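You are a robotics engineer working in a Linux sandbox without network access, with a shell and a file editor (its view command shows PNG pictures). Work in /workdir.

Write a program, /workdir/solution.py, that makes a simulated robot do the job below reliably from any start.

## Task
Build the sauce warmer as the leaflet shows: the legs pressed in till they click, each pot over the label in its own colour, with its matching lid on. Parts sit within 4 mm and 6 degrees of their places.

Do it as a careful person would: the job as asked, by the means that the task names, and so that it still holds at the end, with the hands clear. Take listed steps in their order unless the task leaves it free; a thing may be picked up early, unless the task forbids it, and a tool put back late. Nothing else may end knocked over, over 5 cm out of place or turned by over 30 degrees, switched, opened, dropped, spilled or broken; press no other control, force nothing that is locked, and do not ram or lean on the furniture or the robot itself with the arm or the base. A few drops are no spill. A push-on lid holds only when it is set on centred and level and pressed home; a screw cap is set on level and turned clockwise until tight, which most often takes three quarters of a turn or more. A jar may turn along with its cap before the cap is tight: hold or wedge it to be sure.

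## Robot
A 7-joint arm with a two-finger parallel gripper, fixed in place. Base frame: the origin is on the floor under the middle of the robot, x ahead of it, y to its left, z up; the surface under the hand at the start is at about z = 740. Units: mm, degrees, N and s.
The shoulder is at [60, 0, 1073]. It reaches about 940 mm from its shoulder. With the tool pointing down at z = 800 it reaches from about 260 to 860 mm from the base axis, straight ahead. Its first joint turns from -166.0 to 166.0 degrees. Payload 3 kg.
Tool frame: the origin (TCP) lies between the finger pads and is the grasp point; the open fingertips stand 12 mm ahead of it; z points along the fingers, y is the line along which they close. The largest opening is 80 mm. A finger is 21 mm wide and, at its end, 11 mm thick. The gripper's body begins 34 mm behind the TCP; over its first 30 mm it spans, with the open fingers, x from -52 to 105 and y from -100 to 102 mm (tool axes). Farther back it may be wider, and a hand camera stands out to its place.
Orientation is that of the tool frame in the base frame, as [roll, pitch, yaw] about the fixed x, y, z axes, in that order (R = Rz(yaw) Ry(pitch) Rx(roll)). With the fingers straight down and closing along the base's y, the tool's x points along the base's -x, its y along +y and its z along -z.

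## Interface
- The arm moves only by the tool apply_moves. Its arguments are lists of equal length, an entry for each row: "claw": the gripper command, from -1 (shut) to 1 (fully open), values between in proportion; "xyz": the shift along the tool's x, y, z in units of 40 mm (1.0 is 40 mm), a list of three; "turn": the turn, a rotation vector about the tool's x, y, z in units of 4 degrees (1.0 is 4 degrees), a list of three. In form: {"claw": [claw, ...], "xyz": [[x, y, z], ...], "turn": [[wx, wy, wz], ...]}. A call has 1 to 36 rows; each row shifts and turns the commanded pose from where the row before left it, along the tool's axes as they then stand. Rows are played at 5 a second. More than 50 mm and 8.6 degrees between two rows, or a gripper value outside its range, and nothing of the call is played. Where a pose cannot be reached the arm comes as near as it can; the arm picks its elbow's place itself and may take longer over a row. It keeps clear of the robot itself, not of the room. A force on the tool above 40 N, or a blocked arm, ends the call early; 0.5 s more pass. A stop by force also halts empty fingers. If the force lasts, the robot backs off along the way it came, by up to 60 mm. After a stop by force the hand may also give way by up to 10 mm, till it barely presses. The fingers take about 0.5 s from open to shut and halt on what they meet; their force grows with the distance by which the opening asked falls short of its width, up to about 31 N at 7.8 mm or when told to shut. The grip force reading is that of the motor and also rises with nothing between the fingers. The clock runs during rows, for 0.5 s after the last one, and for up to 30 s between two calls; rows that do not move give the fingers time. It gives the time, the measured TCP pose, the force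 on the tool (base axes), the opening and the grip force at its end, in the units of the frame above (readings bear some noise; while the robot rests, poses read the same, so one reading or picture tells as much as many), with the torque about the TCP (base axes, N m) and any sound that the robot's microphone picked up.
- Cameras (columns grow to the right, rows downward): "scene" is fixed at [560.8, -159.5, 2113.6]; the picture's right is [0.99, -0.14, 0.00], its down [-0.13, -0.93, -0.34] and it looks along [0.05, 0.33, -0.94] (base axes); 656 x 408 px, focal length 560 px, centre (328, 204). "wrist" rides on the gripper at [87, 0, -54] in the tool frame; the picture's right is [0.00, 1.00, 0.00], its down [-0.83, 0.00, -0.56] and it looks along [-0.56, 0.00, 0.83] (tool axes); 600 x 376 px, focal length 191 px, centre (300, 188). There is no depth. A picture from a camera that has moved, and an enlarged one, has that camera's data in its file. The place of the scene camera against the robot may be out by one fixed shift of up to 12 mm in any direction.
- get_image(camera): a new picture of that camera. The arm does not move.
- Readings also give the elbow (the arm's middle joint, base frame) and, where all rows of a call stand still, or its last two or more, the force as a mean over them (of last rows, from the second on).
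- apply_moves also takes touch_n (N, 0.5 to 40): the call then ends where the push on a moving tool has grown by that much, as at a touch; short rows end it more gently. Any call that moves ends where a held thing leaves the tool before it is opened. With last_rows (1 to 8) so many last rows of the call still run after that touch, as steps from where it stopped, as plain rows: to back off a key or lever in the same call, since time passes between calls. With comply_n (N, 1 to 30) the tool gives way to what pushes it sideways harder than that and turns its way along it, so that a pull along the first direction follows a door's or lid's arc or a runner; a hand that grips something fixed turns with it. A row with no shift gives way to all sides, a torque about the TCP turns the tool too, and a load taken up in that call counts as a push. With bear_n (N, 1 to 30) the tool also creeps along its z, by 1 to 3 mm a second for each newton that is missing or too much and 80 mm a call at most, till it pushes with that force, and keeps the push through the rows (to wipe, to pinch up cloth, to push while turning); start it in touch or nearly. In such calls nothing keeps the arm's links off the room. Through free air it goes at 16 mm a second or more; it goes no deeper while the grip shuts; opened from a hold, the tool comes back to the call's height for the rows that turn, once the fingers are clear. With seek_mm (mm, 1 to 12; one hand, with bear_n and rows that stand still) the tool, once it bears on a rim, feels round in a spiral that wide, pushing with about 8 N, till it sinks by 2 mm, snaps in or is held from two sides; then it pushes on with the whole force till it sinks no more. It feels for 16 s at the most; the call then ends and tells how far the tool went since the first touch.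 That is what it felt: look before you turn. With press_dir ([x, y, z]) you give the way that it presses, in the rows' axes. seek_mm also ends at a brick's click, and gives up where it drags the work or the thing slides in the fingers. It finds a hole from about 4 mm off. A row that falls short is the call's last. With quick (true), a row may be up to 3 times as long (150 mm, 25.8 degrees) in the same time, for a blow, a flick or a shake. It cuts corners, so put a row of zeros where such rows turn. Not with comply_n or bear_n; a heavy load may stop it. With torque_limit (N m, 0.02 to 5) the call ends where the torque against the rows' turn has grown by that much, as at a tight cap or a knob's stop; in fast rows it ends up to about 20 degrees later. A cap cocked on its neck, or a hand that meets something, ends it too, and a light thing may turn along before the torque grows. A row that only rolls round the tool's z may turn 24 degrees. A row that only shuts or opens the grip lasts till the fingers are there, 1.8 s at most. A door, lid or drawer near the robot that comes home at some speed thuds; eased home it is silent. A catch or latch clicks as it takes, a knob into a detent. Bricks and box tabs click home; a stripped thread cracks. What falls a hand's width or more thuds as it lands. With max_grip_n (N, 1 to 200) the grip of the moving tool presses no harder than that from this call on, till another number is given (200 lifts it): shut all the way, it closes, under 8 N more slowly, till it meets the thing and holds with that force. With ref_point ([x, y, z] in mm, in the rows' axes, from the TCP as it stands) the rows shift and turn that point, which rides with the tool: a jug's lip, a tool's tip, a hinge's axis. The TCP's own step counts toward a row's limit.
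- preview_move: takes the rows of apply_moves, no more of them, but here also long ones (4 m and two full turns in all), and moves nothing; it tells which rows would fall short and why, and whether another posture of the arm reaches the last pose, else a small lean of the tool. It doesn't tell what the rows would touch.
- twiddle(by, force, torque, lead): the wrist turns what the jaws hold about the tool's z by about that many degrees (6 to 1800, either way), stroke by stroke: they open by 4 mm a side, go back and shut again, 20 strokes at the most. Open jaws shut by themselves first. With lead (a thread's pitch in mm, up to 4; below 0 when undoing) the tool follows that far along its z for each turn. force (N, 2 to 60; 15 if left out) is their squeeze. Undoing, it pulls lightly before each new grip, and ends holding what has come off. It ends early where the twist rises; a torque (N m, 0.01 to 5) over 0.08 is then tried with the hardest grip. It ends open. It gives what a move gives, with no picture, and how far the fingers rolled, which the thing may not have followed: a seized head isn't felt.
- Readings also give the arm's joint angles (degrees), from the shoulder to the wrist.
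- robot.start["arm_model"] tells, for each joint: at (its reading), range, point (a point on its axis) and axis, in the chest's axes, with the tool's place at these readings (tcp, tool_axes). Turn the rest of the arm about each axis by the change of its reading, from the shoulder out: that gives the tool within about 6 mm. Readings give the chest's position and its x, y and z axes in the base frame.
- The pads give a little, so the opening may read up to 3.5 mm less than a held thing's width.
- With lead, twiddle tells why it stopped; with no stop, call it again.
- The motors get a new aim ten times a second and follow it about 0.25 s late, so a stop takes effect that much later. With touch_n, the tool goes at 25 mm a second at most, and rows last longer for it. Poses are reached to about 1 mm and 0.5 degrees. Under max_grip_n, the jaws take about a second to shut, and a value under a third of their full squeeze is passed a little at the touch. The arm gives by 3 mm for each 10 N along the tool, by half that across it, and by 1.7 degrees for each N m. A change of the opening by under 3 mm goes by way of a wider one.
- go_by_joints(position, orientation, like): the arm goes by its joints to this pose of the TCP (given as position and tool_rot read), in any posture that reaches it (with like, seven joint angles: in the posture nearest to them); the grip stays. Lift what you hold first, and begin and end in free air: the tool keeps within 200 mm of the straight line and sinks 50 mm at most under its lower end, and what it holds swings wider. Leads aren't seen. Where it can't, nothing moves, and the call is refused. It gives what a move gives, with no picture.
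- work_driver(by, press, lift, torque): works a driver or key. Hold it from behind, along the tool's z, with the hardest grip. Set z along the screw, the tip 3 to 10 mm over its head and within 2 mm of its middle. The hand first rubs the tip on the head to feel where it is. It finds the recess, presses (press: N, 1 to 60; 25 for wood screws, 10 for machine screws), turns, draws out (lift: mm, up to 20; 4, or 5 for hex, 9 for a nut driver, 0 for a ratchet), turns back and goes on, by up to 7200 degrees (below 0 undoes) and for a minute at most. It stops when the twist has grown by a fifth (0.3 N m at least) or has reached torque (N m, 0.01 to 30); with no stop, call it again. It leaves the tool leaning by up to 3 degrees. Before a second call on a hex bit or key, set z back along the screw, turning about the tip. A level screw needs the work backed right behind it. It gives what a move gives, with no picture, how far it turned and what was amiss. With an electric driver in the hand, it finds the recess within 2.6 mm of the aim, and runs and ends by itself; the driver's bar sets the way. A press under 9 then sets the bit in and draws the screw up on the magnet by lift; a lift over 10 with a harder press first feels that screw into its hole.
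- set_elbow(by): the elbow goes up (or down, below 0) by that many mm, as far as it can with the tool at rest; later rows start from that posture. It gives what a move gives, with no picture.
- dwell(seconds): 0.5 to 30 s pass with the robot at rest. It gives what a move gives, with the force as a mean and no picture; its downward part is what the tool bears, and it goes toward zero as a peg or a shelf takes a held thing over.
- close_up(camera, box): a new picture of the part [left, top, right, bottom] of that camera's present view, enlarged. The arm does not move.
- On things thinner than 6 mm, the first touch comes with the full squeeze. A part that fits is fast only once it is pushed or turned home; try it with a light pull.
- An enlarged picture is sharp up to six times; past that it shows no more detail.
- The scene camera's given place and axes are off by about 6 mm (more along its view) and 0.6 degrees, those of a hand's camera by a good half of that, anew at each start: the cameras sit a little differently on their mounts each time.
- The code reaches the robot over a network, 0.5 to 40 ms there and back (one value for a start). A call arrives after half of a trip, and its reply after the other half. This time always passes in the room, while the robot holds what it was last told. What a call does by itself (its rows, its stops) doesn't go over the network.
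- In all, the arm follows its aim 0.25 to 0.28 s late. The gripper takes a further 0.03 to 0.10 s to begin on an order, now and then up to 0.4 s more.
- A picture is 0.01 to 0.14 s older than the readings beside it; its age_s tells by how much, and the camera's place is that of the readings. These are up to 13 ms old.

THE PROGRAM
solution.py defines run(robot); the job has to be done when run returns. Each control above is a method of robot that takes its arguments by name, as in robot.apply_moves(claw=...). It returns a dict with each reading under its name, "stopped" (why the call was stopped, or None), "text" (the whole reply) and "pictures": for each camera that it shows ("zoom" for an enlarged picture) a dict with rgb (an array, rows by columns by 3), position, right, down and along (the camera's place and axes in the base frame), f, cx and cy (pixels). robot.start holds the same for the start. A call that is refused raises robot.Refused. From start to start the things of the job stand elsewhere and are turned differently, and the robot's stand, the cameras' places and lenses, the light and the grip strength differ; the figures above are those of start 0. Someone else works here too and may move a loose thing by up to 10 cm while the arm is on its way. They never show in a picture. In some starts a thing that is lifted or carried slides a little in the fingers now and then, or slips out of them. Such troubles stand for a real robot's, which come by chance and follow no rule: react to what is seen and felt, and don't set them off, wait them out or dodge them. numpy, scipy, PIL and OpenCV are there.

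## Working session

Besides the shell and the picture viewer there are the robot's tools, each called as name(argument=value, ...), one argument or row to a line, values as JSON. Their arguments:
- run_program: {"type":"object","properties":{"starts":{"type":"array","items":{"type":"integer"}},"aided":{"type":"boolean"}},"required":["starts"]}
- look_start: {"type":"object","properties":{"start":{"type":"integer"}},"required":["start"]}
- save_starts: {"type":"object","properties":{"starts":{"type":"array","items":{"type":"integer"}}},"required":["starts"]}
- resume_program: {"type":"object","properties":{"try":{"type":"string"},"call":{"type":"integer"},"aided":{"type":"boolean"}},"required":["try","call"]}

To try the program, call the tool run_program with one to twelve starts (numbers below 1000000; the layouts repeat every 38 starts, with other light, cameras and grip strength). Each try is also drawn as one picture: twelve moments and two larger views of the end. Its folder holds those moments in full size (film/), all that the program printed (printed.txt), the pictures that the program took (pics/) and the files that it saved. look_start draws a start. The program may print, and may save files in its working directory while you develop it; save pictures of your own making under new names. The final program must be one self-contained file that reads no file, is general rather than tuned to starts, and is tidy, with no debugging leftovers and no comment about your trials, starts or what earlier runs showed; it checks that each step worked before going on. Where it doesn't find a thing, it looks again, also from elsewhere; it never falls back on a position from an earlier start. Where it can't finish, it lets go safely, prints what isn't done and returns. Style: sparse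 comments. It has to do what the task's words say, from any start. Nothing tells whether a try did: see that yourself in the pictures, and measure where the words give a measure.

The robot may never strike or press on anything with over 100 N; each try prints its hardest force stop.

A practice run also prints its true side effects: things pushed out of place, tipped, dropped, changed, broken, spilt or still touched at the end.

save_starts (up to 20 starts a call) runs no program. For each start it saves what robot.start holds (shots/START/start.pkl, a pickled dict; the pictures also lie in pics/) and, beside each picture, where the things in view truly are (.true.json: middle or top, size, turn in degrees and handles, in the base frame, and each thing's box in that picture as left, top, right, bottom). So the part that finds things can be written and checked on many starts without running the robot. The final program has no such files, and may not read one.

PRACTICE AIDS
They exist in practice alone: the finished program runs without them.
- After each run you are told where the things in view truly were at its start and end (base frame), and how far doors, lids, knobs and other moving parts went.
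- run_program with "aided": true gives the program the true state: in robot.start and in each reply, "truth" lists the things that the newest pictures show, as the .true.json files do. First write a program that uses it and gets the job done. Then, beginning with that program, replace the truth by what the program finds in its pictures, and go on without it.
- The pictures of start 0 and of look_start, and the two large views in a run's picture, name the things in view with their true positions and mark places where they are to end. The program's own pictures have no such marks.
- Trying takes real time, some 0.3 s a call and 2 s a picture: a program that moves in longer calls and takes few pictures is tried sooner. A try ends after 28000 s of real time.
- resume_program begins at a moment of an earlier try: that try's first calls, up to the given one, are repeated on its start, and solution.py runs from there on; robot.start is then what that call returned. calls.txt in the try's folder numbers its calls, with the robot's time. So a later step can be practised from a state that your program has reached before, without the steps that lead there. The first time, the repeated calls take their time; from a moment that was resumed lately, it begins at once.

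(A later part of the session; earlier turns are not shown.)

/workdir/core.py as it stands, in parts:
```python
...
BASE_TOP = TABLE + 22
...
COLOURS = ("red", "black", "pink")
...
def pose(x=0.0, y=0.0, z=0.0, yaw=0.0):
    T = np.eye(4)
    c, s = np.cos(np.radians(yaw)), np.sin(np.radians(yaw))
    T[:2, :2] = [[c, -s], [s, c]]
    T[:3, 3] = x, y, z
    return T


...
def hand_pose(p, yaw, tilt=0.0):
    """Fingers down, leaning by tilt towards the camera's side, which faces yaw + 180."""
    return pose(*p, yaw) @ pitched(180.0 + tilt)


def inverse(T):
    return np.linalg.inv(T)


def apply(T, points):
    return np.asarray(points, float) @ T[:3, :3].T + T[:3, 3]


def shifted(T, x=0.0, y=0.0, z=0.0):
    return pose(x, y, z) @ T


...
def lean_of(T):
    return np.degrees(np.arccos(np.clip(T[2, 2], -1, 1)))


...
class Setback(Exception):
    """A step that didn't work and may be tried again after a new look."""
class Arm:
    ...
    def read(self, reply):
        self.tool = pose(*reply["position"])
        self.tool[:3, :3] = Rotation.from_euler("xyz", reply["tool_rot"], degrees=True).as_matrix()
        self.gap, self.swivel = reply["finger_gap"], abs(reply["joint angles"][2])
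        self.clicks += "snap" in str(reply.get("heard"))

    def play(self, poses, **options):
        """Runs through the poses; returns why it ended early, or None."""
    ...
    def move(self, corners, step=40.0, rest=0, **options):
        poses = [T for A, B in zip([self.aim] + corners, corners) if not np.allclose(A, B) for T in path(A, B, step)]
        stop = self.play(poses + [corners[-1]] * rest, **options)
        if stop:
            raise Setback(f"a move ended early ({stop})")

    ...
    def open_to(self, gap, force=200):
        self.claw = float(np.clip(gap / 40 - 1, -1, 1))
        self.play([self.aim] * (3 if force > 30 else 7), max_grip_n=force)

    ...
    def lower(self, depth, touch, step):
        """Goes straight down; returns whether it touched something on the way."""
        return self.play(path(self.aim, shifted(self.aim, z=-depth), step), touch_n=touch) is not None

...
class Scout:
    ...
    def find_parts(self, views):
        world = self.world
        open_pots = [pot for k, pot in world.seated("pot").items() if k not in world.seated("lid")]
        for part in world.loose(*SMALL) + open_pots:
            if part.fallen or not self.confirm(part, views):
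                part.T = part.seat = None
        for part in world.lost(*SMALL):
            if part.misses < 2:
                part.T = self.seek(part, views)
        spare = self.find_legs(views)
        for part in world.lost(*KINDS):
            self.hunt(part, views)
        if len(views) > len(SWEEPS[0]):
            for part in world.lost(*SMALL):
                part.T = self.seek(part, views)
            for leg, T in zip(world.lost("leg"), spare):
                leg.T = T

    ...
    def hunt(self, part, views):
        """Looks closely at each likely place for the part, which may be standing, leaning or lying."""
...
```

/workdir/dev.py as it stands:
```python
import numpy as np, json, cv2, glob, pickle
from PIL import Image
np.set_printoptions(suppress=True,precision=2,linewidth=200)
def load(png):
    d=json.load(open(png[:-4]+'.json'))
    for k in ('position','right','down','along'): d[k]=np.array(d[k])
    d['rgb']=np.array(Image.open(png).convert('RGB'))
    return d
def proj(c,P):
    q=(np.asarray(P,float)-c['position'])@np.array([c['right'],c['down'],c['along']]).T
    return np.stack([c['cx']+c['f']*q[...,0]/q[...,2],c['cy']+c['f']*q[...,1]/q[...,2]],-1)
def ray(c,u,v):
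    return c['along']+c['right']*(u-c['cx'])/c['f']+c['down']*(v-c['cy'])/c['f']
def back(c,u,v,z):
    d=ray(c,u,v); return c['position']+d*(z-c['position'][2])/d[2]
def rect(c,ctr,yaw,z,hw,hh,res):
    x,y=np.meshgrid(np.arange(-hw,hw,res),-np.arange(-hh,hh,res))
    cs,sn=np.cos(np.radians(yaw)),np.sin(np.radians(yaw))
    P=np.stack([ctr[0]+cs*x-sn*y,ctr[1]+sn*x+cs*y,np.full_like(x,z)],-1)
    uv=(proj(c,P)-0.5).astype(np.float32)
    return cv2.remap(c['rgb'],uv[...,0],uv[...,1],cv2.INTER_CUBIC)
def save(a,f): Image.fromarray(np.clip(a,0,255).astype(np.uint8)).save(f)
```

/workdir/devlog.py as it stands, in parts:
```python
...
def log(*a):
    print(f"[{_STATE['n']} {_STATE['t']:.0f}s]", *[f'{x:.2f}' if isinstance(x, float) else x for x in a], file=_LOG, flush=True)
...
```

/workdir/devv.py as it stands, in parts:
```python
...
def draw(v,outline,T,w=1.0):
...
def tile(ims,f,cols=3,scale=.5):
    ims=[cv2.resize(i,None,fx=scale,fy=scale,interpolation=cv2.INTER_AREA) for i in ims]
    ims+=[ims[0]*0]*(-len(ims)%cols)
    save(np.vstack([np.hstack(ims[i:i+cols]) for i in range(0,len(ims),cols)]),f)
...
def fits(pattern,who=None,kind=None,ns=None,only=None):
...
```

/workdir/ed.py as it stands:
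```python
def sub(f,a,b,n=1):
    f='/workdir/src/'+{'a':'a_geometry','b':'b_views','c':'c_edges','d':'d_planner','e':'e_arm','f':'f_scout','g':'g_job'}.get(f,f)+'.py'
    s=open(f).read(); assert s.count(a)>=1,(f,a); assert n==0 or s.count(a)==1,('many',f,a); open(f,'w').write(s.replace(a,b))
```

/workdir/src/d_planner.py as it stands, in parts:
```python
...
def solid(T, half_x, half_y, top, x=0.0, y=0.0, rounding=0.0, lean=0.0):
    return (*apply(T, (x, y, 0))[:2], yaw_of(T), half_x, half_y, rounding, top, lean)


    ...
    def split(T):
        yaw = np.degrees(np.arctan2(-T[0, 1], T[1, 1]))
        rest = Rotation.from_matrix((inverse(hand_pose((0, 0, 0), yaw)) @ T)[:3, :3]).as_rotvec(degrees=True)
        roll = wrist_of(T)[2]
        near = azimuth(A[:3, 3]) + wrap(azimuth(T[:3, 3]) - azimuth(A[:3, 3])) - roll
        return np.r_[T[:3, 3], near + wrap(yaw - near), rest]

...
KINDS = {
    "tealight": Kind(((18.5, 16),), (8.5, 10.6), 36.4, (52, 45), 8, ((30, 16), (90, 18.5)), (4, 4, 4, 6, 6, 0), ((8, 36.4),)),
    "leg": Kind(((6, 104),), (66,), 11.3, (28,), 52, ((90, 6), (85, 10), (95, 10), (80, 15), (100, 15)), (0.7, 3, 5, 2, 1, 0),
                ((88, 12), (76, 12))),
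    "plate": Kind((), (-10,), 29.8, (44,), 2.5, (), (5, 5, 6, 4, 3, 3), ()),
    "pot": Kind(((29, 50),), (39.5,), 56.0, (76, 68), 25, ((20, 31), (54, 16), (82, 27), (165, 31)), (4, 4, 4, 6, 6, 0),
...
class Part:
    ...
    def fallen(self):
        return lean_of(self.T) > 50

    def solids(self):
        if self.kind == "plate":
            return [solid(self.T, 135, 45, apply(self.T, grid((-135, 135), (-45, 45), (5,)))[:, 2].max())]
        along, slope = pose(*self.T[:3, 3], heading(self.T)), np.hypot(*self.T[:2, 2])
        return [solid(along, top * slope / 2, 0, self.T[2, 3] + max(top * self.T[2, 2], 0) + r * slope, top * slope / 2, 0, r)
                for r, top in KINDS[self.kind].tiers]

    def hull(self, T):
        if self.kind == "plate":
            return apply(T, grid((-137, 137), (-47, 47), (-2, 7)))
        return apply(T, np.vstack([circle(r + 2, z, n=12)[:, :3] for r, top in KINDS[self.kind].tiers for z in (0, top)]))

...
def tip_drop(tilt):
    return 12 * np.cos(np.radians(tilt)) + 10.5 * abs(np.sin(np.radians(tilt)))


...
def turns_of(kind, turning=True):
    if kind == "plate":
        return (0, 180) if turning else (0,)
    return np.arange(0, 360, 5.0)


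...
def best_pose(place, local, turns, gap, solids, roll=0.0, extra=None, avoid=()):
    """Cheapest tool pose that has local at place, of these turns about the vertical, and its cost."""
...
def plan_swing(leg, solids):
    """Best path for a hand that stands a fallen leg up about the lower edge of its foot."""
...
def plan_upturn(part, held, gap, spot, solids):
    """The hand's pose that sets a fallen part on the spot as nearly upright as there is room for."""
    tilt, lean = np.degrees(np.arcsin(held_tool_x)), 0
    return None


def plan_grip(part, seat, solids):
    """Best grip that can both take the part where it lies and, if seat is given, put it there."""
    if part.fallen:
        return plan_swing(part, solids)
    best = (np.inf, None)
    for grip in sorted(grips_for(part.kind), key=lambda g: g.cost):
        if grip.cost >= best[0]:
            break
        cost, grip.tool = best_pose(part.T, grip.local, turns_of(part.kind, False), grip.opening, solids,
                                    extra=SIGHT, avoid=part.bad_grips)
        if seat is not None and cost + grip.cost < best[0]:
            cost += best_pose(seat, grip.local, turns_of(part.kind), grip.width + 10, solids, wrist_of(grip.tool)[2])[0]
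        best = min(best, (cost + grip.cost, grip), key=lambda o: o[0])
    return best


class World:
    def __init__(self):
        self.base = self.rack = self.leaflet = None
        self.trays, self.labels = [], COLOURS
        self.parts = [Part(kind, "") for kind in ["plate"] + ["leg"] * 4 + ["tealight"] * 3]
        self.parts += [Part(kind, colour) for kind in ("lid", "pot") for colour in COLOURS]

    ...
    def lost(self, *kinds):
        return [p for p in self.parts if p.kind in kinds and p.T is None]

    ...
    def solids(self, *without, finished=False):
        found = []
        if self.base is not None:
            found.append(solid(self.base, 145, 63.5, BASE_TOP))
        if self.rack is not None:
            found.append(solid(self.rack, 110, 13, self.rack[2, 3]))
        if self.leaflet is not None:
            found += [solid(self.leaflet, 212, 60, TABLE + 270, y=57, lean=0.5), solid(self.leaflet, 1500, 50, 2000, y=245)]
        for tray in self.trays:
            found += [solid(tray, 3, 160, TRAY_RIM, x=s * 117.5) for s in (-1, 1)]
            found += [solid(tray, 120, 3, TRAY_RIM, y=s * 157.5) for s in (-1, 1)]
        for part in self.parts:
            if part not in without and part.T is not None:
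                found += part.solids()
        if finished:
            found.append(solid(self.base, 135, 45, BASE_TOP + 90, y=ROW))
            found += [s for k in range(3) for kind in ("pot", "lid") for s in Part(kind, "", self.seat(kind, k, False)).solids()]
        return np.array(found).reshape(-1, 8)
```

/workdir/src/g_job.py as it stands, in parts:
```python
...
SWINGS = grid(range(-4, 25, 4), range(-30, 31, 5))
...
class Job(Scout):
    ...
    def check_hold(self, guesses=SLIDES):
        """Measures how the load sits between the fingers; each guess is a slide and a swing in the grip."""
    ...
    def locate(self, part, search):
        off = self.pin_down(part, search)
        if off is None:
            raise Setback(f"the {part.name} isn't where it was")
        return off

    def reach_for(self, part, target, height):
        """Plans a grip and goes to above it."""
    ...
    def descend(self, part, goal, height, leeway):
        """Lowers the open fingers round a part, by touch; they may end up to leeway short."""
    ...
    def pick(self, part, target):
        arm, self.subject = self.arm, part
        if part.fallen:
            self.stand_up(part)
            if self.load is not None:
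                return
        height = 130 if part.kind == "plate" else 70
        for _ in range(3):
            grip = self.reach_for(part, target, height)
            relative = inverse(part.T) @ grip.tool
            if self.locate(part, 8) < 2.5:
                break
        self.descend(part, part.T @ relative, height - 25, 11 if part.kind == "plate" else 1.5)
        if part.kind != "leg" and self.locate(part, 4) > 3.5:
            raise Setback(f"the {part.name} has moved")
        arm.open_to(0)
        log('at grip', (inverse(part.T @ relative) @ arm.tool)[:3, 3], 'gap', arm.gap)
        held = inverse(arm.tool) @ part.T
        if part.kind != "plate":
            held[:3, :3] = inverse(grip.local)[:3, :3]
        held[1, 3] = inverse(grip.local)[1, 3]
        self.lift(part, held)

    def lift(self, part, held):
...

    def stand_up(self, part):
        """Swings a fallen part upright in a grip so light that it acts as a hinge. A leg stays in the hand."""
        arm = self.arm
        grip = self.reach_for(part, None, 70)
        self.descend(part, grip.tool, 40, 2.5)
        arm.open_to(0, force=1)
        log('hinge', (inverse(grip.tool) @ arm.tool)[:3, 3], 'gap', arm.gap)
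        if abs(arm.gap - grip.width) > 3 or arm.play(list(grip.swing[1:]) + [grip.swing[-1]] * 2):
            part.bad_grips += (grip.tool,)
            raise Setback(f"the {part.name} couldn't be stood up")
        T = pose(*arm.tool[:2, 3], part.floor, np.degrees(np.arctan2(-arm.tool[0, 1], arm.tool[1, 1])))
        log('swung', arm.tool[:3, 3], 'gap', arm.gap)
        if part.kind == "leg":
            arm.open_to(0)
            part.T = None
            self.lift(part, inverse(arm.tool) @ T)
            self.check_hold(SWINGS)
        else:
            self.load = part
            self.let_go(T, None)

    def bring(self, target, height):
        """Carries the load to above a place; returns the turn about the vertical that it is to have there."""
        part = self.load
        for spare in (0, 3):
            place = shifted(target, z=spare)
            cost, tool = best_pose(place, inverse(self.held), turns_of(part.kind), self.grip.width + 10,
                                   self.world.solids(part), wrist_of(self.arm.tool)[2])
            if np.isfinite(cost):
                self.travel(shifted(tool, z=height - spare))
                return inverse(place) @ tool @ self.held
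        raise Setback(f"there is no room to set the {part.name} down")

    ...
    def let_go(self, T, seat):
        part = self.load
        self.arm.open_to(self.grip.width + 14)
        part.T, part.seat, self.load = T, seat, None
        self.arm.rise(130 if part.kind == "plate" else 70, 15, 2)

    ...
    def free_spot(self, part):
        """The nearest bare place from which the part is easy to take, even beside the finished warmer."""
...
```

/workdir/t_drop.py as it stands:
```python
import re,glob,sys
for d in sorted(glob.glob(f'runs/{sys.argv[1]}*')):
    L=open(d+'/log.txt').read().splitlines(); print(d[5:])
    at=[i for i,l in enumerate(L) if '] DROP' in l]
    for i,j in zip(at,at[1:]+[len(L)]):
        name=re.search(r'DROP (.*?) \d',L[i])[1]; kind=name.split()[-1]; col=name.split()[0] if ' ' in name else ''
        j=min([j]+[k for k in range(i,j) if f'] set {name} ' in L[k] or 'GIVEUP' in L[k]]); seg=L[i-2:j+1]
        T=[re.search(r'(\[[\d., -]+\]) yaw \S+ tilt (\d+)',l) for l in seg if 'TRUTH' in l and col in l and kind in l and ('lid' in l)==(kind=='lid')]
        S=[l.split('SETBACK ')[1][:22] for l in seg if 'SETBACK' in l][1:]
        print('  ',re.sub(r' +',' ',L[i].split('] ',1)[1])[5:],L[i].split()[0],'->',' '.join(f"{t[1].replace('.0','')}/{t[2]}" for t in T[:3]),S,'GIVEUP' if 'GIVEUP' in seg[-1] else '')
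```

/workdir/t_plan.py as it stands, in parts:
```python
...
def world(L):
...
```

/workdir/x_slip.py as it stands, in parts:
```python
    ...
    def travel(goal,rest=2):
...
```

```bash
cd /workdir && python3 - <<'EOF'
from ed import sub
sub('d','''    tilt, lean = np.degrees(np.arcsin(held_tool_x)), 0
    return None
''','''    upright = np.degrees(np.arctan2(held[0, 2], -held[2, 2]))
    for tilt in np.linspace(np.clip(upright, -60, 60), 0, 11):
        local = hand_pose((0, 0, 0), 0, tilt)
        x, y, _ = -apply(local @ held, (0, 0, KINDS[part.kind].middle))
        z = max(-part.hull(local @ held)[:, 2].min(), tip_drop(tilt) + 1)
        cost, tool = best_pose(spot, shifted(local, x, y, z), turns_of(part.kind), gap, solids)
        if cost < 6:
            break
    return tool
''')
sub('d','''        return plan_swing(part, solids)
''','''        return (plan_swing if part.kind == "leg" else plan_side_grip)(part, solids)
''')
sub('d','return lean_of(self.T) > 50','return lean_of(self.T) > 35 and self.kind != "plate"')
sub('d','''        self.trays, self.labels = [], COLOURS
''','''        self.trays, self.labels, self.wary = [], COLOURS, False
''')
sub('d','''        if finished:
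''','''        if self.wary:
            found.append(solid(self.base, 150, 70, BASE_TOP + 150))
        if finished:
''')
sub('f','''        for part in world.lost(*KINDS):
            self.hunt(part, views)
''','''        world.wary = True   # a lost part may be lying on the warmer
        for part in world.lost(*KINDS):
            self.hunt(part, views)
        world.wary = False
''')
s=open('src/g_job.py').read()
a=s.index('    def stand_up'); b=s.index('    def bring')
s=s[:a]+'''    def swing_up(self, leg):
        """Swings a fallen leg upright in a grip so light that it acts as a hinge, and keeps hold of it."""
        arm = self.arm
        grip = self.reach_for(leg, None, 70)
        self.descend(leg, grip.tool, 40, 2.5)
        arm.open_to(0, force=1)
        log('hinge', (inverse(grip.tool) @ arm.tool)[:3, 3], 'gap', arm.gap)
        if abs(arm.gap - grip.width) > 3 or arm.play(list(grip.swing[1:]) + [grip.swing[-1]] * 2):
            leg.bad_grips += (grip.tool,)
            raise Setback("the leg couldn't be stood up")
        T = pose(*arm.tool[:2, 3], leg.floor, np.degrees(np.arctan2(-arm.tool[0, 1], arm.tool[1, 1])))
        log('swung', arm.tool[:3, 3], 'gap', arm.gap)
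        arm.open_to(0)
        leg.T = None
        self.lift(leg, inverse(arm.tool) @ T)
        self.check_hold(SWINGS)

    def turn_up(self, part):
        """Carries a fallen part to a bare place and turns it upright there."""
        arm, spot = self.arm, self.free_spot(part)
        if spot is None:
            raise Setback(f"there is no room to stand the {part.name} up")
        grip = self.reach_for(part, None, 70)
        self.descend(part, grip.tool, 45, 2.5)
        arm.open_to(0)
        log('side grip', (inverse(grip.tool) @ arm.tool)[:3, 3], 'gap', arm.gap)
        self.lift(part, inverse(arm.tool) @ part.T)
        goal = plan_upturn(part, self.held, grip.width + 14, spot, self.world.solids(part))
        self.travel(shifted(goal, z=40))
        arm.move([shifted(goal, z=12)], 10, 1)
        arm.lower(24, 4, 2)
        log('turned up', lean_of(arm.tool @ self.held), (arm.tool - goal)[:3, 3], spot[:3, 3])
        self.let_go(spot, None)

'''+s[b:]
open('src/g_job.py','w').write(s)
sub('g','''        if part.fallen:
            self.stand_up(part)
            if self.load is not None:
                return
        height = 130 if part.kind == "plate" else 70
''','''        if part.fallen and part.kind == "leg":
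            return self.swing_up(part)
        search, height = 16 if part.fallen else 8, 130 if part.kind == "plate" else 70
        if part.fallen:
            self.turn_up(part)
''')
sub('g','if self.locate(part, 8) < 2.5:','if self.locate(part, search) < 2.5:')
EOF
python3 build.py devlog.py x_slip.py; cat t_hl.py; cat t_show.py
```

```text
from devv import *
import sys
ims=[]
for spec in sys.argv[1:]:
    d,ns=spec.split(':'); ns=[int(n) for n in ns.split(',')]
    F=[f for f in fits('runs/'+d,ns=ns) if f['n'] in ns and f['who']=='fit_about']
    for n in ns:
        G=[f for f in F if f['n']==n]
        print(d,n,[round(f['out'][1],2) for f in G])
        f=max(G,key=lambda f:f['out'][1]); g=G[0]
        ims+=[draw(f['V'][0],f['outline'],f['out'][0]),draw(g['V'][0],g['outline'],g['start'])]
tile(ims,'tmp/h.png',2,.6)
from devv import *
import sys
ims=[]
for spec in sys.argv[1:]:
    d,ns=spec.split(':'); ns=[int(n) for n in ns.split(',')]
    for f in fits('runs/'+d,ns=ns):
        if f['n'] in ns and len(f['V'])==1:
            print(d,f['n'],f['who'],f['name'],round(f['out'][1],2)); ims.append(draw(f['V'][0],f['outline'],f['out'][0]))
tile(ims,'tmp/h.png',3 if len(ims)>4 else 2,.42 if len(ims)>4 else .6)
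```

```bash
cd /workdir && cat devv.py; cat > t_h3v.py <<'EOF'
from devv import *
import sys
ims=[]
for spec in sys.argv[1:]:
    d,ns=spec.split(':'); ns=[int(n) for n in ns.split(',')]
    F=[f for f in fits('runs/'+d,who='fit_about',ns=ns) if f['n'] in ns]
    for n in ns:
        G=[f for f in F if f['n']==n]
        f=max(G,key=lambda f:f['out'][1]); print(d,n,round(f['out'][1],2))
        ims+=[draw(v,f['outline'],f['out'][0]) for v in f['V'][:3]]
tile(ims,'tmp/h.png',3,.42)
EOF
python3 t_h3v.py 033_start94:310 033_start70:273 033_start74:282 033_start68:292
```

```text
from dev import load,save,np,glob,json
import core
from core import *
CAM=np.eye(4); CAM[:3]=np.column_stack([[0,1,0],[-.8290,0,-.5592],[-.5592,0,.8290],[87,0,-54]])
def view(f,eye,gap=80):
    d=load(f); G=np.eye(4); G[:3]=np.column_stack([d[k] for k in ("right","down","along","position")])
    return View(d,eye,G@inverse(CAM),gap)
def draw(v,outline,T,w=1.0):
    im=np.clip(v.raw,0,255).astype(np.uint8).copy(); S=2
    im=cv2.resize(im,None,fx=S,fy=S,interpolation=cv2.INTER_CUBIC)
    s=Scan(v,outline,T,w)
    if len(s.points):
        o,wt=s.edges()
        fo=facing(outline,apply(inverse(T),v.camera()[:3,3])); rd=np.array([fo[np.flatnonzero((fo[:,:3]==p).all(1))][:,11].max() for p in s.points])
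        for uv,oo,ww in zip(s.uv+s.across*(rd/(s.across**2).sum(1))[:,None],o,wt):
            cv2.circle(im,tuple(((uv*S-.5)*8).astype(int)),10,(0,255,0) if ww>.5 and abs(oo)<.5 else (255,255,0) if ww>0.05 and abs(oo)<.5 else (255,0,0),-1,cv2.LINE_AA,3)
    return im
def tile(ims,f,cols=3,scale=.5):
    ims=[cv2.resize(i,None,fx=scale,fy=scale,interpolation=cv2.INTER_AREA) for i in ims]
    ims+=[ims[0]*0]*(-len(ims)%cols)
    save(np.vstack([np.hstack(ims[i:i+cols]) for i in range(0,len(ims),cols)]),f)
import pickle
def fits(pattern,who=None,kind=None,ns=None,only=None):
    for d in sorted(glob.glob(pattern)):
        try: F=pickle.load(open(d+'/fits.pkl','rb'))
        except FileNotFoundError: continue
        files=[f for f in sorted(glob.glob(d+'/pics/*.png'),key=lambda f:int(f.split('/')[-1].split('_')[0])) if not f.split('/')[-1].startswith('000_') and 'scene' not in f]
        for f in F:
            if only and not only(f) or who and f["who"]!=who or kind and f['kind']!=kind or ns and f['n'] not in ns: continue
            eye=Eye(); eye.mount,eye.gain=f['mount'],f['gain']
            f['V']=[View(load(files[i]),eye,t,g) for i,t,g in f['views']]; f['run']=d; f['files']=[files[i] for i,t,g in f['views']]
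            yield f
033_start94 310 0.41
033_start70 273 0.34
033_start74 282 0.58
033_start68 292 0.29
```

View /workdir/tmp/h.png

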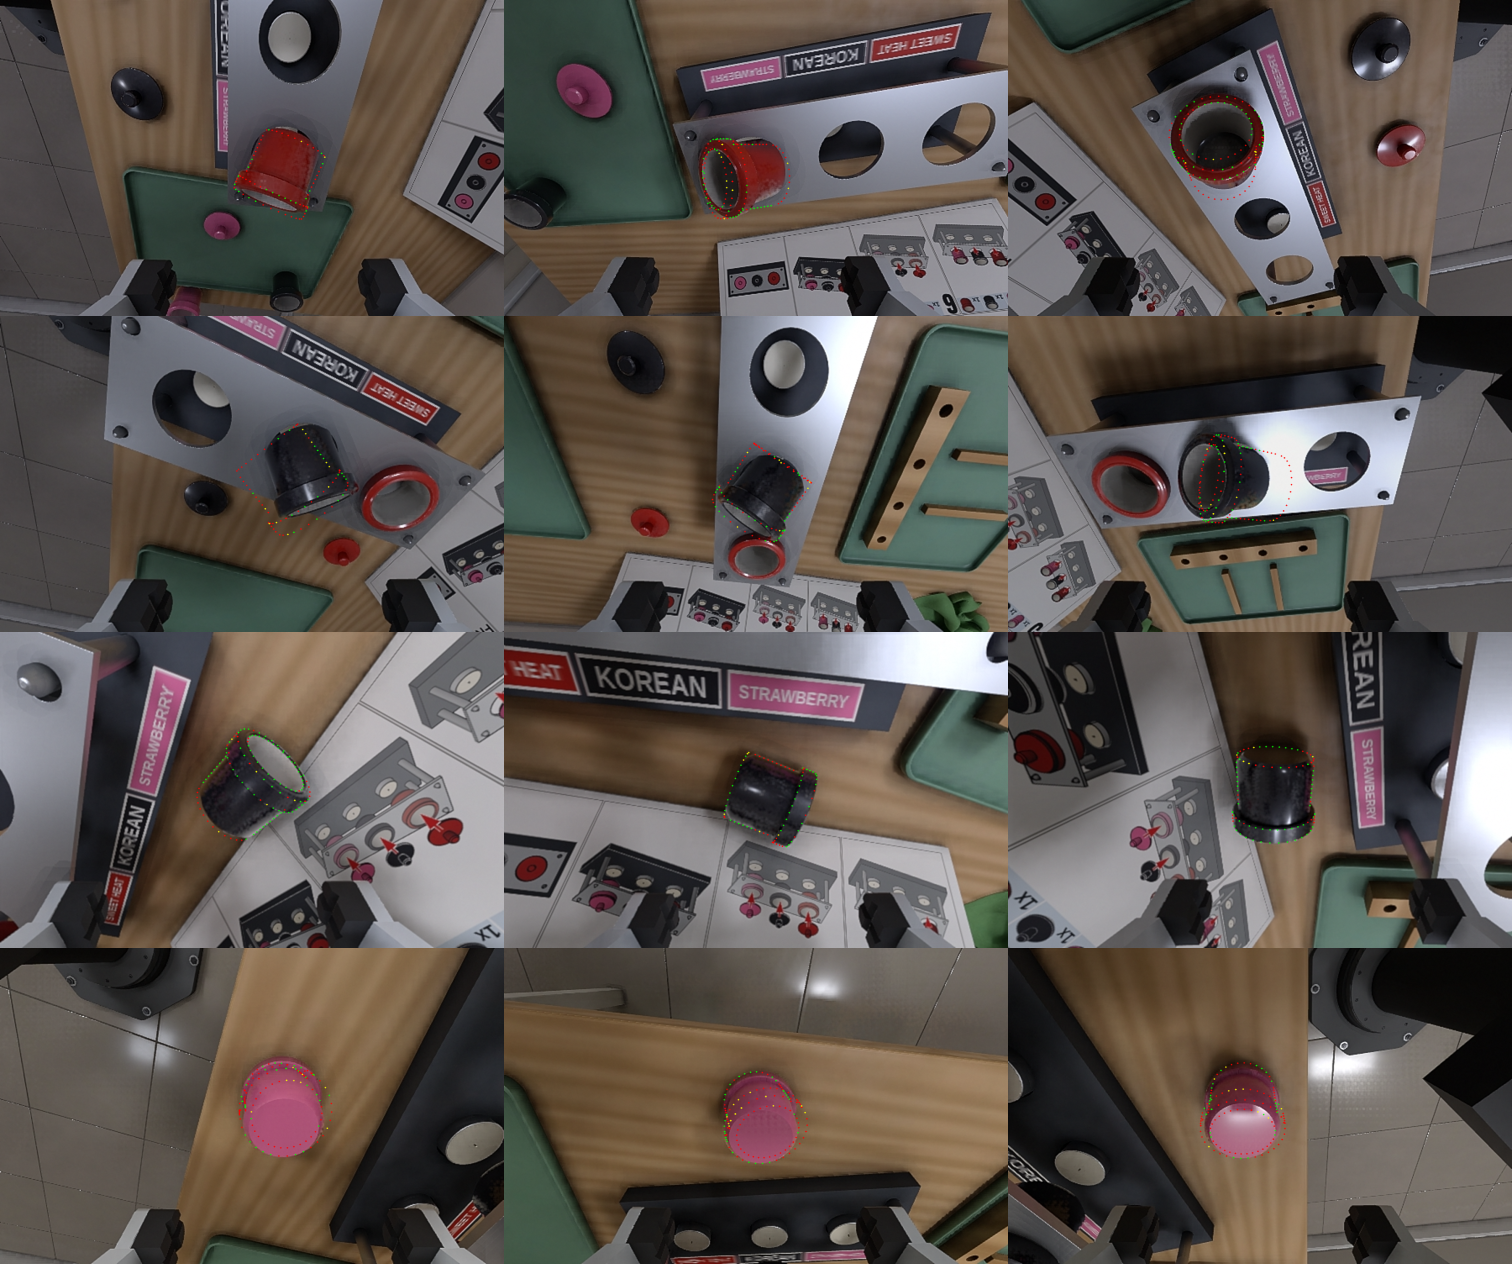

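run_program(
  starts=[68,69,70,71,74,94],
  aided=true,
)

```text
start 68: the program ran to its end; ended at 1148 s after 741 calls; force stops 0; side effects: none; picture: runs/034_start68/film.png
truly, at the start (base frame, mm): slate base middle [404.0, 444.0, 751.0], turned 145.0 degrees; warmer plate middle [155.0, 707.0, 758.0], turned 33.0 degrees; tealight middle [738.0, 294.0, 752.0], turned -42.0 degrees; red sauce pot middle [774.0, 237.0, 769.0], turned 132.0 degrees; red pot lid middle [709.0, 163.0, 759.0], turned -148.0 degrees; tealight middle [540.0, 507.0, 748.0], turned 167.0 degrees; black sauce pot middle [602.0, 453.0, 765.0], turned -106.0 degrees; black pot lid middle [544.0, 127.0, 759.0], turned 105.0 degrees; tealight middle [374.0, 284.0, 748.0], turned -112.0 degrees; pink sauce pot middle [625.0, 89.0, 769.0], turned 135.0 degrees; pink pot lid middle [732.0, 71.0, 755.0], turned -51.0 degrees; warmer leg middle [140.0, 566.0, 800.0], turned 123.0 degrees; warmer leg middle [190.0, 599.0, 800.0], turned 123.0 degrees; warmer leg middle [240.0, 631.0, 800.0], turned 123.0 degrees; warmer leg middle [290.0, 664.0, 800.0], turned 123.0 degrees; green pot tray middle [643.0, 212.0, 747.0], turned -45.0 degrees
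truly, at the end (base frame, mm): slate base middle [404.0, 444.0, 751.0], turned 145.0 degrees; warmer plate middle [399.0, 437.0, 842.0], turned -35.0 degrees; red sauce pot middle [468.0, 389.0, 832.0], turned 160.0 degrees; black sauce pot middle [399.0, 437.0, 832.0], turned -95.0 degrees; black pot lid middle [398.0, 437.0, 865.0], turned 140.0 degrees; pink sauce pot middle [331.0, 484.0, 832.0], turned -175.0 degrees; pink pot lid middle [332.0, 484.0, 865.0], turned 0.0 degrees; warmer leg middle [482.0, 338.0, 800.0], turned 81.0 degrees; warmer leg middle [520.0, 394.0, 800.0], turned 85.0 degrees; warmer leg middle [316.0, 535.0, 800.0], turned 114.0 degrees; warmer leg middle [278.0, 479.0, 800.0], turned 114.0 degrees; green leg tray middle [174.0, 678.0, 753.0], turned -57.0 degrees; warmer leaflet middle [653.0, 648.0, 873.0], turned -42.0 degrees
gave up ('lid', 0)
Done.

start 69: the program ran to its end; ended at 1975 s after 1050 calls; force stops 0; side effects: none; picture: runs/034_start69/film.png
truly, at the start (base frame, mm): slate base middle [452.0, 488.0, 751.0], turned 123.0 degrees; warmer plate middle [197.0, 738.0, 758.0], turned 40.0 degrees; tealight middle [629.0, 189.0, 752.0], turned 39.0 degrees; red sauce pot middle [842.0, 383.0, 765.0], turned 40.0 degrees; red pot lid middle [742.0, 325.0, 759.0], turned 135.0 degrees; tealight middle [590.0, 268.0, 752.0], turned 111.0 degrees; black sauce pot middle [773.0, 226.0, 769.0], turned -179.0 degrees; black pot lid middle [388.0, 344.0, 755.0], turned -97.0 degrees; tealight middle [436.0, 266.0, 748.0], turned -10.0 degrees; pink sauce pot middle [699.0, 39.0, 765.0], turned -128.0 degrees; pink pot lid middle [672.0, 255.0, 759.0], turned 135.0 degrees; warmer leg middle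 [199.0, 596.0, 800.0], turned 130.0 degrees; warmer leg middle [245.0, 634.0, 800.0], turned 130.0 degrees; warmer leg middle [291.0, 673.0, 800.0], turned 130.0 degrees; warmer leg middle [337.0, 711.0, 800.0], turned 130.0 degrees; green leg tray middle [220.0, 711.0, 753.0], turned -50.0 degrees
truly, at the end (base frame, mm): slate base middle [451.0, 488.0, 751.0], turned 123.0 degrees; warmer plate middle [444.0, 483.0, 842.0], turned -58.0 degrees; red sauce pot middle [487.0, 412.0, 832.0], turned 59.0 degrees; red pot lid middle [487.0, 411.0, 865.0], turned 148.0 degrees; tealight middle [400.0, 551.0, 764.0], turned 142.0 degrees; black sauce pot middle [445.0, 482.0, 832.0], turned -148.0 degrees; black pot lid middle [385.0, 495.0, 860.0], turned -90.0 degrees; pink pot lid middle [672.0, 255.0, 759.0], turned 135.0 degrees; warmer leg middle [540.0, 397.0, 800.0], turned 92.0 degrees; warmer leg middle [482.0, 360.0, 800.0], turned 97.0 degrees; warmer leg middle [406.0, 606.0, 800.0], turned 117.0 degrees; warmer leg middle [348.0, 569.0, 800.0], turned 122.0 degrees; warmer leaflet middle [647.0, 722.0, 873.0], turned -46.0 degrees; green leg tray middle [220.0, 711.0, 753.0], turned -50.0 degrees
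gave up ('pot', 2)
gave up ('lid', 1)
Done.

start 70: the program ran to its end; ended at 650 s after 423 calls; force stops 0; side effects: none; picture: runs/034_start70/film.png
truly, at the start (base frame, mm): slate base middle [391.0, 434.0, 751.0], turned -137.0 degrees; warmer plate middle [213.0, 650.0, 758.0], turned 46.0 degrees; tealight middle [614.0, 112.0, 752.0], turned -132.0 degrees; red sauce pot middle [863.0, 289.0, 765.0], turned 3.0 degrees; red pot lid middle [610.0, 412.0, 755.0], turned -161.0 degrees; tealight middle [734.0, 290.0, 752.0], turned 54.0 degrees; black sauce pot middle [652.0, 173.0, 769.0], turned -147.0 degrees; black pot lid middle [449.0, 282.0, 755.0], turned -28.0 degrees; tealight middle [456.0, 183.0, 748.0], turned 103.0 degrees; pink sauce pot middle [673.0, -35.0, 765.0], turned 4.0 degrees; pink pot lid middle [750.0, 28.0, 755.0], turned -147.0 degrees; warmer leg middle [229.0, 509.0, 800.0], turned 136.0 degrees; warmer leg middle [271.0, 552.0, 800.0], turned 136.0 degrees; warmer leg middle [313.0, 595.0, 800.0], turned 136.0 degrees; warmer leg middle [355.0, 637.0, 800.0], turned 136.0 degrees
truly, at the end (base frame, mm): slate base middle [391.0, 433.0, 751.0], turned -138.0 degrees; warmer plate middle [396.0, 428.0, 842.0], turned 42.0 degrees; red sauce pot middle [456.0, 484.0, 832.0], turned 33.0 degrees; red pot lid middle [456.0, 483.0, 865.0], turned -149.0 degrees; black sauce pot middle [395.0, 428.0, 832.0], turned -110.0 degrees; black pot lid middle [396.0, 428.0, 865.0], turned -10.0 degrees; pink sauce pot middle [335.0, 373.0, 832.0], turned 21.0 degrees; pink pot lid middle [335.0, 372.0, 865.0], turned -94.0 degrees; warmer leg middle [282.0, 369.0, 800.0], turned 127.0 degrees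; warmer leg middle [328.0, 318.0, 800.0], turned 142.0 degrees; green leg tray middle [238.0, 626.0, 753.0], turned -44.0 degrees; warmer leaflet middle [634.0, 649.0, 873.0], turned -50.0 degrees; green pot tray middle [679.0, 177.0, 747.0], turned -45.0 degrees
Done.

start 71: the program ran to its end; ended at 941 s after 612 calls; force stops 0; side effects: none; picture: runs/034_start71/film.png
truly, at the start (base frame, mm): slate base middle [502.0, 391.0, 751.0], turned 142.0 degrees; warmer plate middle [206.0, 584.0, 758.0], turned 44.0 degrees; tealight middle [742.0, -45.0, 748.0], turned -1.0 degrees; red sauce pot middle [779.0, 89.0, 769.0], turned -75.0 degrees; red pot lid middle [742.0, 184.0, 759.0], turned 135.0 degrees; tealight middle [393.0, 306.0, 748.0], turned -145.0 degrees; black sauce pot middle [901.0, 159.0, 765.0], turned 17.0 degrees; black pot lid middle [547.0, 83.0, 759.0], turned -39.0 degrees; tealight middle [501.0, 200.0, 748.0], turned -157.0 degrees; pink sauce pot middle [696.0, 30.0, 769.0], turned 140.0 degrees; pink pot lid middle [610.0, 150.0, 759.0], turned -105.0 degrees; warmer leg middle [217.0, 443.0, 800.0], turned 134.0 degrees; warmer leg middle [260.0, 484.0, 800.0], turned 134.0 degrees; warmer leg middle [304.0, 525.0, 800.0], turned 134.0 degrees; warmer leg middle [347.0, 567.0, 800.0], turned 134.0 degrees; green leg tray middle [230.0, 559.0, 753.0], turned -46.0 degrees
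truly, at the end (base frame, mm): slate base middle [502.0, 391.0, 751.0], turned 142.0 degrees; warmer plate middle [497.0, 386.0, 842.0], turned -38.0 degrees; tealight middle [433.0, 436.0, 764.0], turned 51.0 degrees; red sauce pot middle [667.0, 311.0, 767.0], turned -13.0 degrees; red pot lid middle [742.0, 184.0, 759.0], turned 135.0 degrees; tealight middle [496.0, 384.0, 764.0], turned -146.0 degrees; black sauce pot middle [496.0, 386.0, 832.0], turned 44.0 degrees; black pot lid middle [496.0, 386.0, 865.0], turned -7.0 degrees; tealight middle [560.0, 333.0, 764.0], turned -13.0 degrees; pink sauce pot middle [431.0, 437.0, 832.0], turned -170.0 degrees; pink pot lid middle [432.0, 437.0, 865.0], turned -69.0 degrees; warmer leg middle [615.0, 334.0, 800.0], turned 92.0 degrees; warmer leg middle [573.0, 281.0, 800.0], turned 97.0 degrees; warmer leg middle [420.0, 488.0, 800.0], turned 122.0 degrees; warmer leg middle [378.0, 435.0, 800.0], turned 126.0 degrees; warmer leaflet middle [631.0, 555.0, 873.0], turned -45.0 degrees
gave up ('pot', 0)
Done.

start 74: the program ran to its end; ended at 828 s after 596 calls; force stops 0; side effects: none; picture: runs/034_start74/film.png
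truly, at the start (base frame, mm): slate base middle [410.0, 391.0, 751.0], turned 140.0 degrees; warmer plate middle [121.0, 598.0, 758.0], turned 37.0 degrees; tealight middle [275.0, 221.0, 748.0], turned -90.0 degrees; red sauce pot middle [694.0, 161.0, 769.0], turned -13.0 degrees; red pot lid middle [761.0, 43.0, 755.0], turned 150.0 degrees; tealight middle [722.0, 275.0, 748.0], turned 143.0 degrees; black sauce pot middle [611.0, 250.0, 769.0], turned -48.0 degrees; black pot lid middle [647.0, 79.0, 759.0], turned 33.0 degrees; tealight middle [824.0, 187.0, 748.0], turned 16.0 degrees; pink sauce pot middle [428.0, 103.0, 769.0], turned -101.0 degrees; pink pot lid middle [542.0, -14.0, 759.0], turned -58.0 degrees; warmer leg middle [115.0, 456.0, 800.0], turned 127.0 degrees; warmer leg middle [163.0, 492.0, 800.0], turned 127.0 degrees; warmer leg middle [211.0, 528.0, 800.0], turned 127.0 degrees; warmer leg middle [259.0, 564.0, 800.0], turned 127.0 degrees; green leg tray middle [142.0, 570.0, 753.0], turned -53.0 degrees
truly, at the end (base frame, mm): slate base middle [409.0, 390.0, 751.0], turned 141.0 degrees; warmer plate middle [404.0, 384.0, 842.0], turned -39.0 degrees; tealight middle [467.0, 331.0, 764.0], turned -94.0 degrees; red sauce pot middle [468.0, 333.0, 832.0], turned 26.0 degrees; red pot lid middle [468.0, 333.0, 865.0], turned -174.0 degrees; tealight middle [403.0, 383.0, 764.0], turned 169.0 degrees; black sauce pot middle [404.0, 384.0, 832.0], turned -26.0 degrees; black pot lid middle [404.0, 383.0, 865.0], turned 69.0 degrees; tealight middle [340.0, 436.0, 764.0], turned 58.0 degrees; pink sauce pot middle [340.0, 436.0, 832.0], turned -69.0 degrees; pink pot lid middle [341.0, 437.0, 865.0], turned -2.0 degrees; warmer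 leg middle [329.0, 487.0, 800.0], turned 111.0 degrees; warmer leg middle [286.0, 435.0, 800.0], turned 117.0 degrees; warmer leg middle [479.0, 279.0, 800.0], turned 91.0 degrees; warmer leaflet middle [538.0, 596.0, 873.0], turned -45.0 degrees; green leg tray middle [142.0, 570.0, 753.0], turned -53.0 degrees
Done.

start 94: the program ran to its end; ended at 1220 s after 778 calls; force stops 0; side effects: none; picture: runs/034_start94/film.png
truly, at the start (base frame, mm): slate base middle [476.0, 465.0, 751.0], turned -40.0 degrees; warmer plate middle [162.0, 734.0, 758.0], turned 47.0 degrees; tealight middle [337.0, 350.0, 748.0], turned 66.0 degrees; red sauce pot middle [725.0, 223.0, 769.0], turned 153.0 degrees; red pot lid middle [828.0, 364.0, 755.0], turned -92.0 degrees; tealight middle [837.0, 172.0, 748.0], turned -173.0 degrees; black sauce pot middle [802.0, 266.0, 769.0], turned 135.0 degrees; black pot lid middle [435.0, 307.0, 755.0], turned 164.0 degrees; tealight middle [559.0, 540.0, 748.0], turned -136.0 degrees; pink sauce pot middle [735.0, 86.0, 765.0], turned -60.0 degrees; pink pot lid middle [631.0, 260.0, 759.0], turned 56.0 degrees; warmer leg middle [180.0, 593.0, 800.0], turned 137.0 degrees; warmer leg middle [222.0, 637.0, 800.0], turned 137.0 degrees; warmer leg middle [263.0, 681.0, 800.0], turned 137.0 degrees; warmer leg middle [304.0, 724.0, 800.0], turned 137.0 degrees; green leg tray middle [188.0, 710.0, 753.0], turned -43.0 degrees
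truly, at the end (base frame, mm): slate base middle [476.0, 465.0, 751.0], turned -40.0 degrees; warmer plate middle [481.0, 471.0, 842.0], turned -40.0 degrees; red sauce pot middle [418.0, 524.0, 832.0], turned -169.0 degrees; red pot lid middle [419.0, 524.0, 865.0], turned -47.0 degrees; black sauce pot middle [481.0, 470.0, 832.0], turned 138.0 degrees; black pot lid middle [481.0, 470.0, 865.0], turned 171.0 degrees; pink sauce pot middle [543.0, 418.0, 832.0], turned -27.0 degrees; pink pot lid middle [544.0, 417.0, 865.0], turned 72.0 degrees; warmer leg middle [408.0, 577.0, 800.0], turned 120.0 degrees; warmer leg middle [555.0, 366.0, 800.0], turned 100.0 degrees; warmer leg middle [598.0, 418.0, 800.0], turned 106.0 degrees; green pot tray middle [679.0, 247.0, 747.0], turned -45.0 degrees; warmer leaflet middle [622.0, 709.0, 873.0], turned -37.0 degrees
Done.
```

```bash
cd /workdir && python3 t_drop.py 034; grep -h -E "side grip|turned up|STOP" runs/034*/log.txt | cut -c1-160
```

```text
034_start68
   tealight 5 of 9 [458.88 363.49 813. ] [60 -> [427, 297, 748]/180 [] 
   tealight 7 of 8 [421.07 448.39 814.69] [111 -> [443, 457, 770]/0 [] 
   tealight 19 of 17 [332.38 483.07 815.2 ] [163 -> [355, 473, 770]/0 [] 
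   red pot 4 of 14 [671.93 288.17 840.5 ] [305 -> [691, 281, 769]/0 [] 
   black pot 0 of 10 [587.85 477.94 826.5 ] [350 ->  [] 
   pink pot 0 of 19 [625.98 89.27 840.5 ] [396 ->  [] 
   red lid 9 of 14 [547.39 313.52 895.5 ] [444 -> [537, 343, 755]/136 ['there is no room to st', "the red lid wasn't gri", "the red lid wasn't gri", 'there is no room to st'] GIVEUP
   black lid 0 of 14 [520.4 132.04 805.5 ] [654 -> [538, 126, 760]/4 [] 
   pink lid 14 of 22 [389.68 300.03 821.5 ] [705 -> [401, 276, 755]/0 [] 
034_start69
   tealight 6 of 8 [488.14 412.89 813.8 ] [45 -> [482, 391, 770]/0 [] 
   tealight 4 of 14 [526.25 362.08 809.5 ] [109 -> [543, 341, 748]/0 [] 
   red pot 10 of 15 [611.27 403.27 897.9 ] [263 -> [614, 404, 765]/0 [] 
   black pot 8 of 17 [680.71 423.85 850.5 ] [312 -> [777, 220, 769]/0 [] 
   pink pot 9 of 23 [465.96 131.33 826.5 ] [361 -> [-96, -486, 73]/41 [-207, -695, 28]/83 [35, -771, 27]/82 ['no pink pot was found', 'no pink pot was found', 'no pink pot was found', 'no pink pot was found'] GIVEUP
   red lid 4 of 12 [715.12 407.09 805.5 ] [644 -> [722, 397, 760]/4 [] 
   black lid 13 of 9 [412.7 486.96 917.16] [692 -> [385, 495, 860]/0 ['no black lid was found', 'no black lid was found', 'no black lid was found', 'no black lid was found'] GIVEUP
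034_start70
   red pot 2 of 18 [786.34 325.71 830.14] [191 -> [816, 315, 765]/0 [] 
   black pot 0 of 15 [632.02 192.4 830.5 ] [238 ->  [] 
   pink pot 6 of 20 [559.96 100.27 826.5 ] [287 -> [589, 107, 771]/82 [642, 141, 769]/0 [] 
034_start71
   tealight 2 of 8 [475.51 319.19 795.5 ] [39 -> [450, 317, 748]/0 [528, 270, 759]/90 [] 
   tealight 3 of 7 [548.45 306.89 814.39] [67 -> [528, 270, 759]/90 [460, 213, 748]/0 [] 
   tealight 2 of 22 [724.94 -20. 830.5 ] [151 ->  [] 
   red pot 13 of 14 [614.2 271.84 920.5 ] [315 -> [673, 309, 769]/87 [667, 311, 767]/82 ['there is no room to st', 'there is no room to st', 'there is no room to st'] GIVEUP
   black pot 1 of 18 [875.74 173.28 850.14] [426 -> [881, 168, 765]/0 [] 
   pink pot 15 of 19 [392.84 206.34 830.5 ] [474 -> [398, 189, 765]/0 [] 
   black lid 18 of 13 [496.59 386.31 920.5 ] [520 -> [481, 373, 872]/0 [] 
034_start74
   tealight 0 of 10 [299.18 235.5 795.5 ] [38 ->  [] 
   red pot 3 of 13 [652.55 192.59 865.5 ] [323 -> [667, 184, 769]/0 [] 
   black pot 0 of 11 [612.26 277.26 840.5 ] [367 ->  [] 
   pink pot 5 of 14 [335.75 257.08 830.5 ] [413 -> [345, 230, 765]/0 [] 
   black lid 9 of 16 [430.45 191.42 815.5 ] [481 -> [441, 180, 758]/10 ["the black lid isn't wh"] 
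   pink lid 17 of 19 [318.9 347.75 908. ] [559 -> [318, 334, 755]/0 [] 
034_start94
   tealight 7 of 9 [419.55 525.67 815.6 ] [39 -> [412, 503, 770]/0 [] 
   tealight 1 of 6 [520.22 506.18 795.5 ] [87 -> [540, 525, 748]/0 [] 
   tealight 6 of 15 [724.74 266.9 831.84] [155 -> [711, 298, 752]/180 [] 
   red pot 22 of 17 [418.69 524.54 929.8 ] [402 -> [417, 504, 870]/0 [] 
   black pot 14 of 16 [557.09 488.85 921.84] [459 -> [587, 493, 765]/0 ['no black pot was found'] 
   pink pot 15 of 16 [546.37 420.32 941.5 ] [624 -> [555, 401, 870]/0 [] 
   black lid 3 of 9 [408.01 365.33 826.5 ] [696 -> [412, 349, 755]/0 [] 
   pink lid 8 of 10 [438.21 257.85 805.5 ] [740 -> [454, 246, 755]/0 [] 
[539 823s] side grip [0.05 0.77 0.  ] gap 56.70
[574 890s] side grip [ 0.26  0.64 -0.39] gap 57.20
[312 433s]    STOP stopped in row 7: the held thing left the tool; the commanded pose is now the measured one
[336 531s] side grip [ 1.88 -0.17 -0.08] gap 57.30
[340 540s] turned up 0.29 [-0.5  -0.63 -0.28] [642.56 141.76 744.  ]
[95 144s] side grip [-0.08  1.98  0.02] gap 36.70
[99 153s] turned up 41.62 [-0.99  0.46 -0.8 ] [471.32 214.21 740.  ]
[287 406s]    STOP stopped in row 4: the held thing left the tool; the commanded pose is now the measured one
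```

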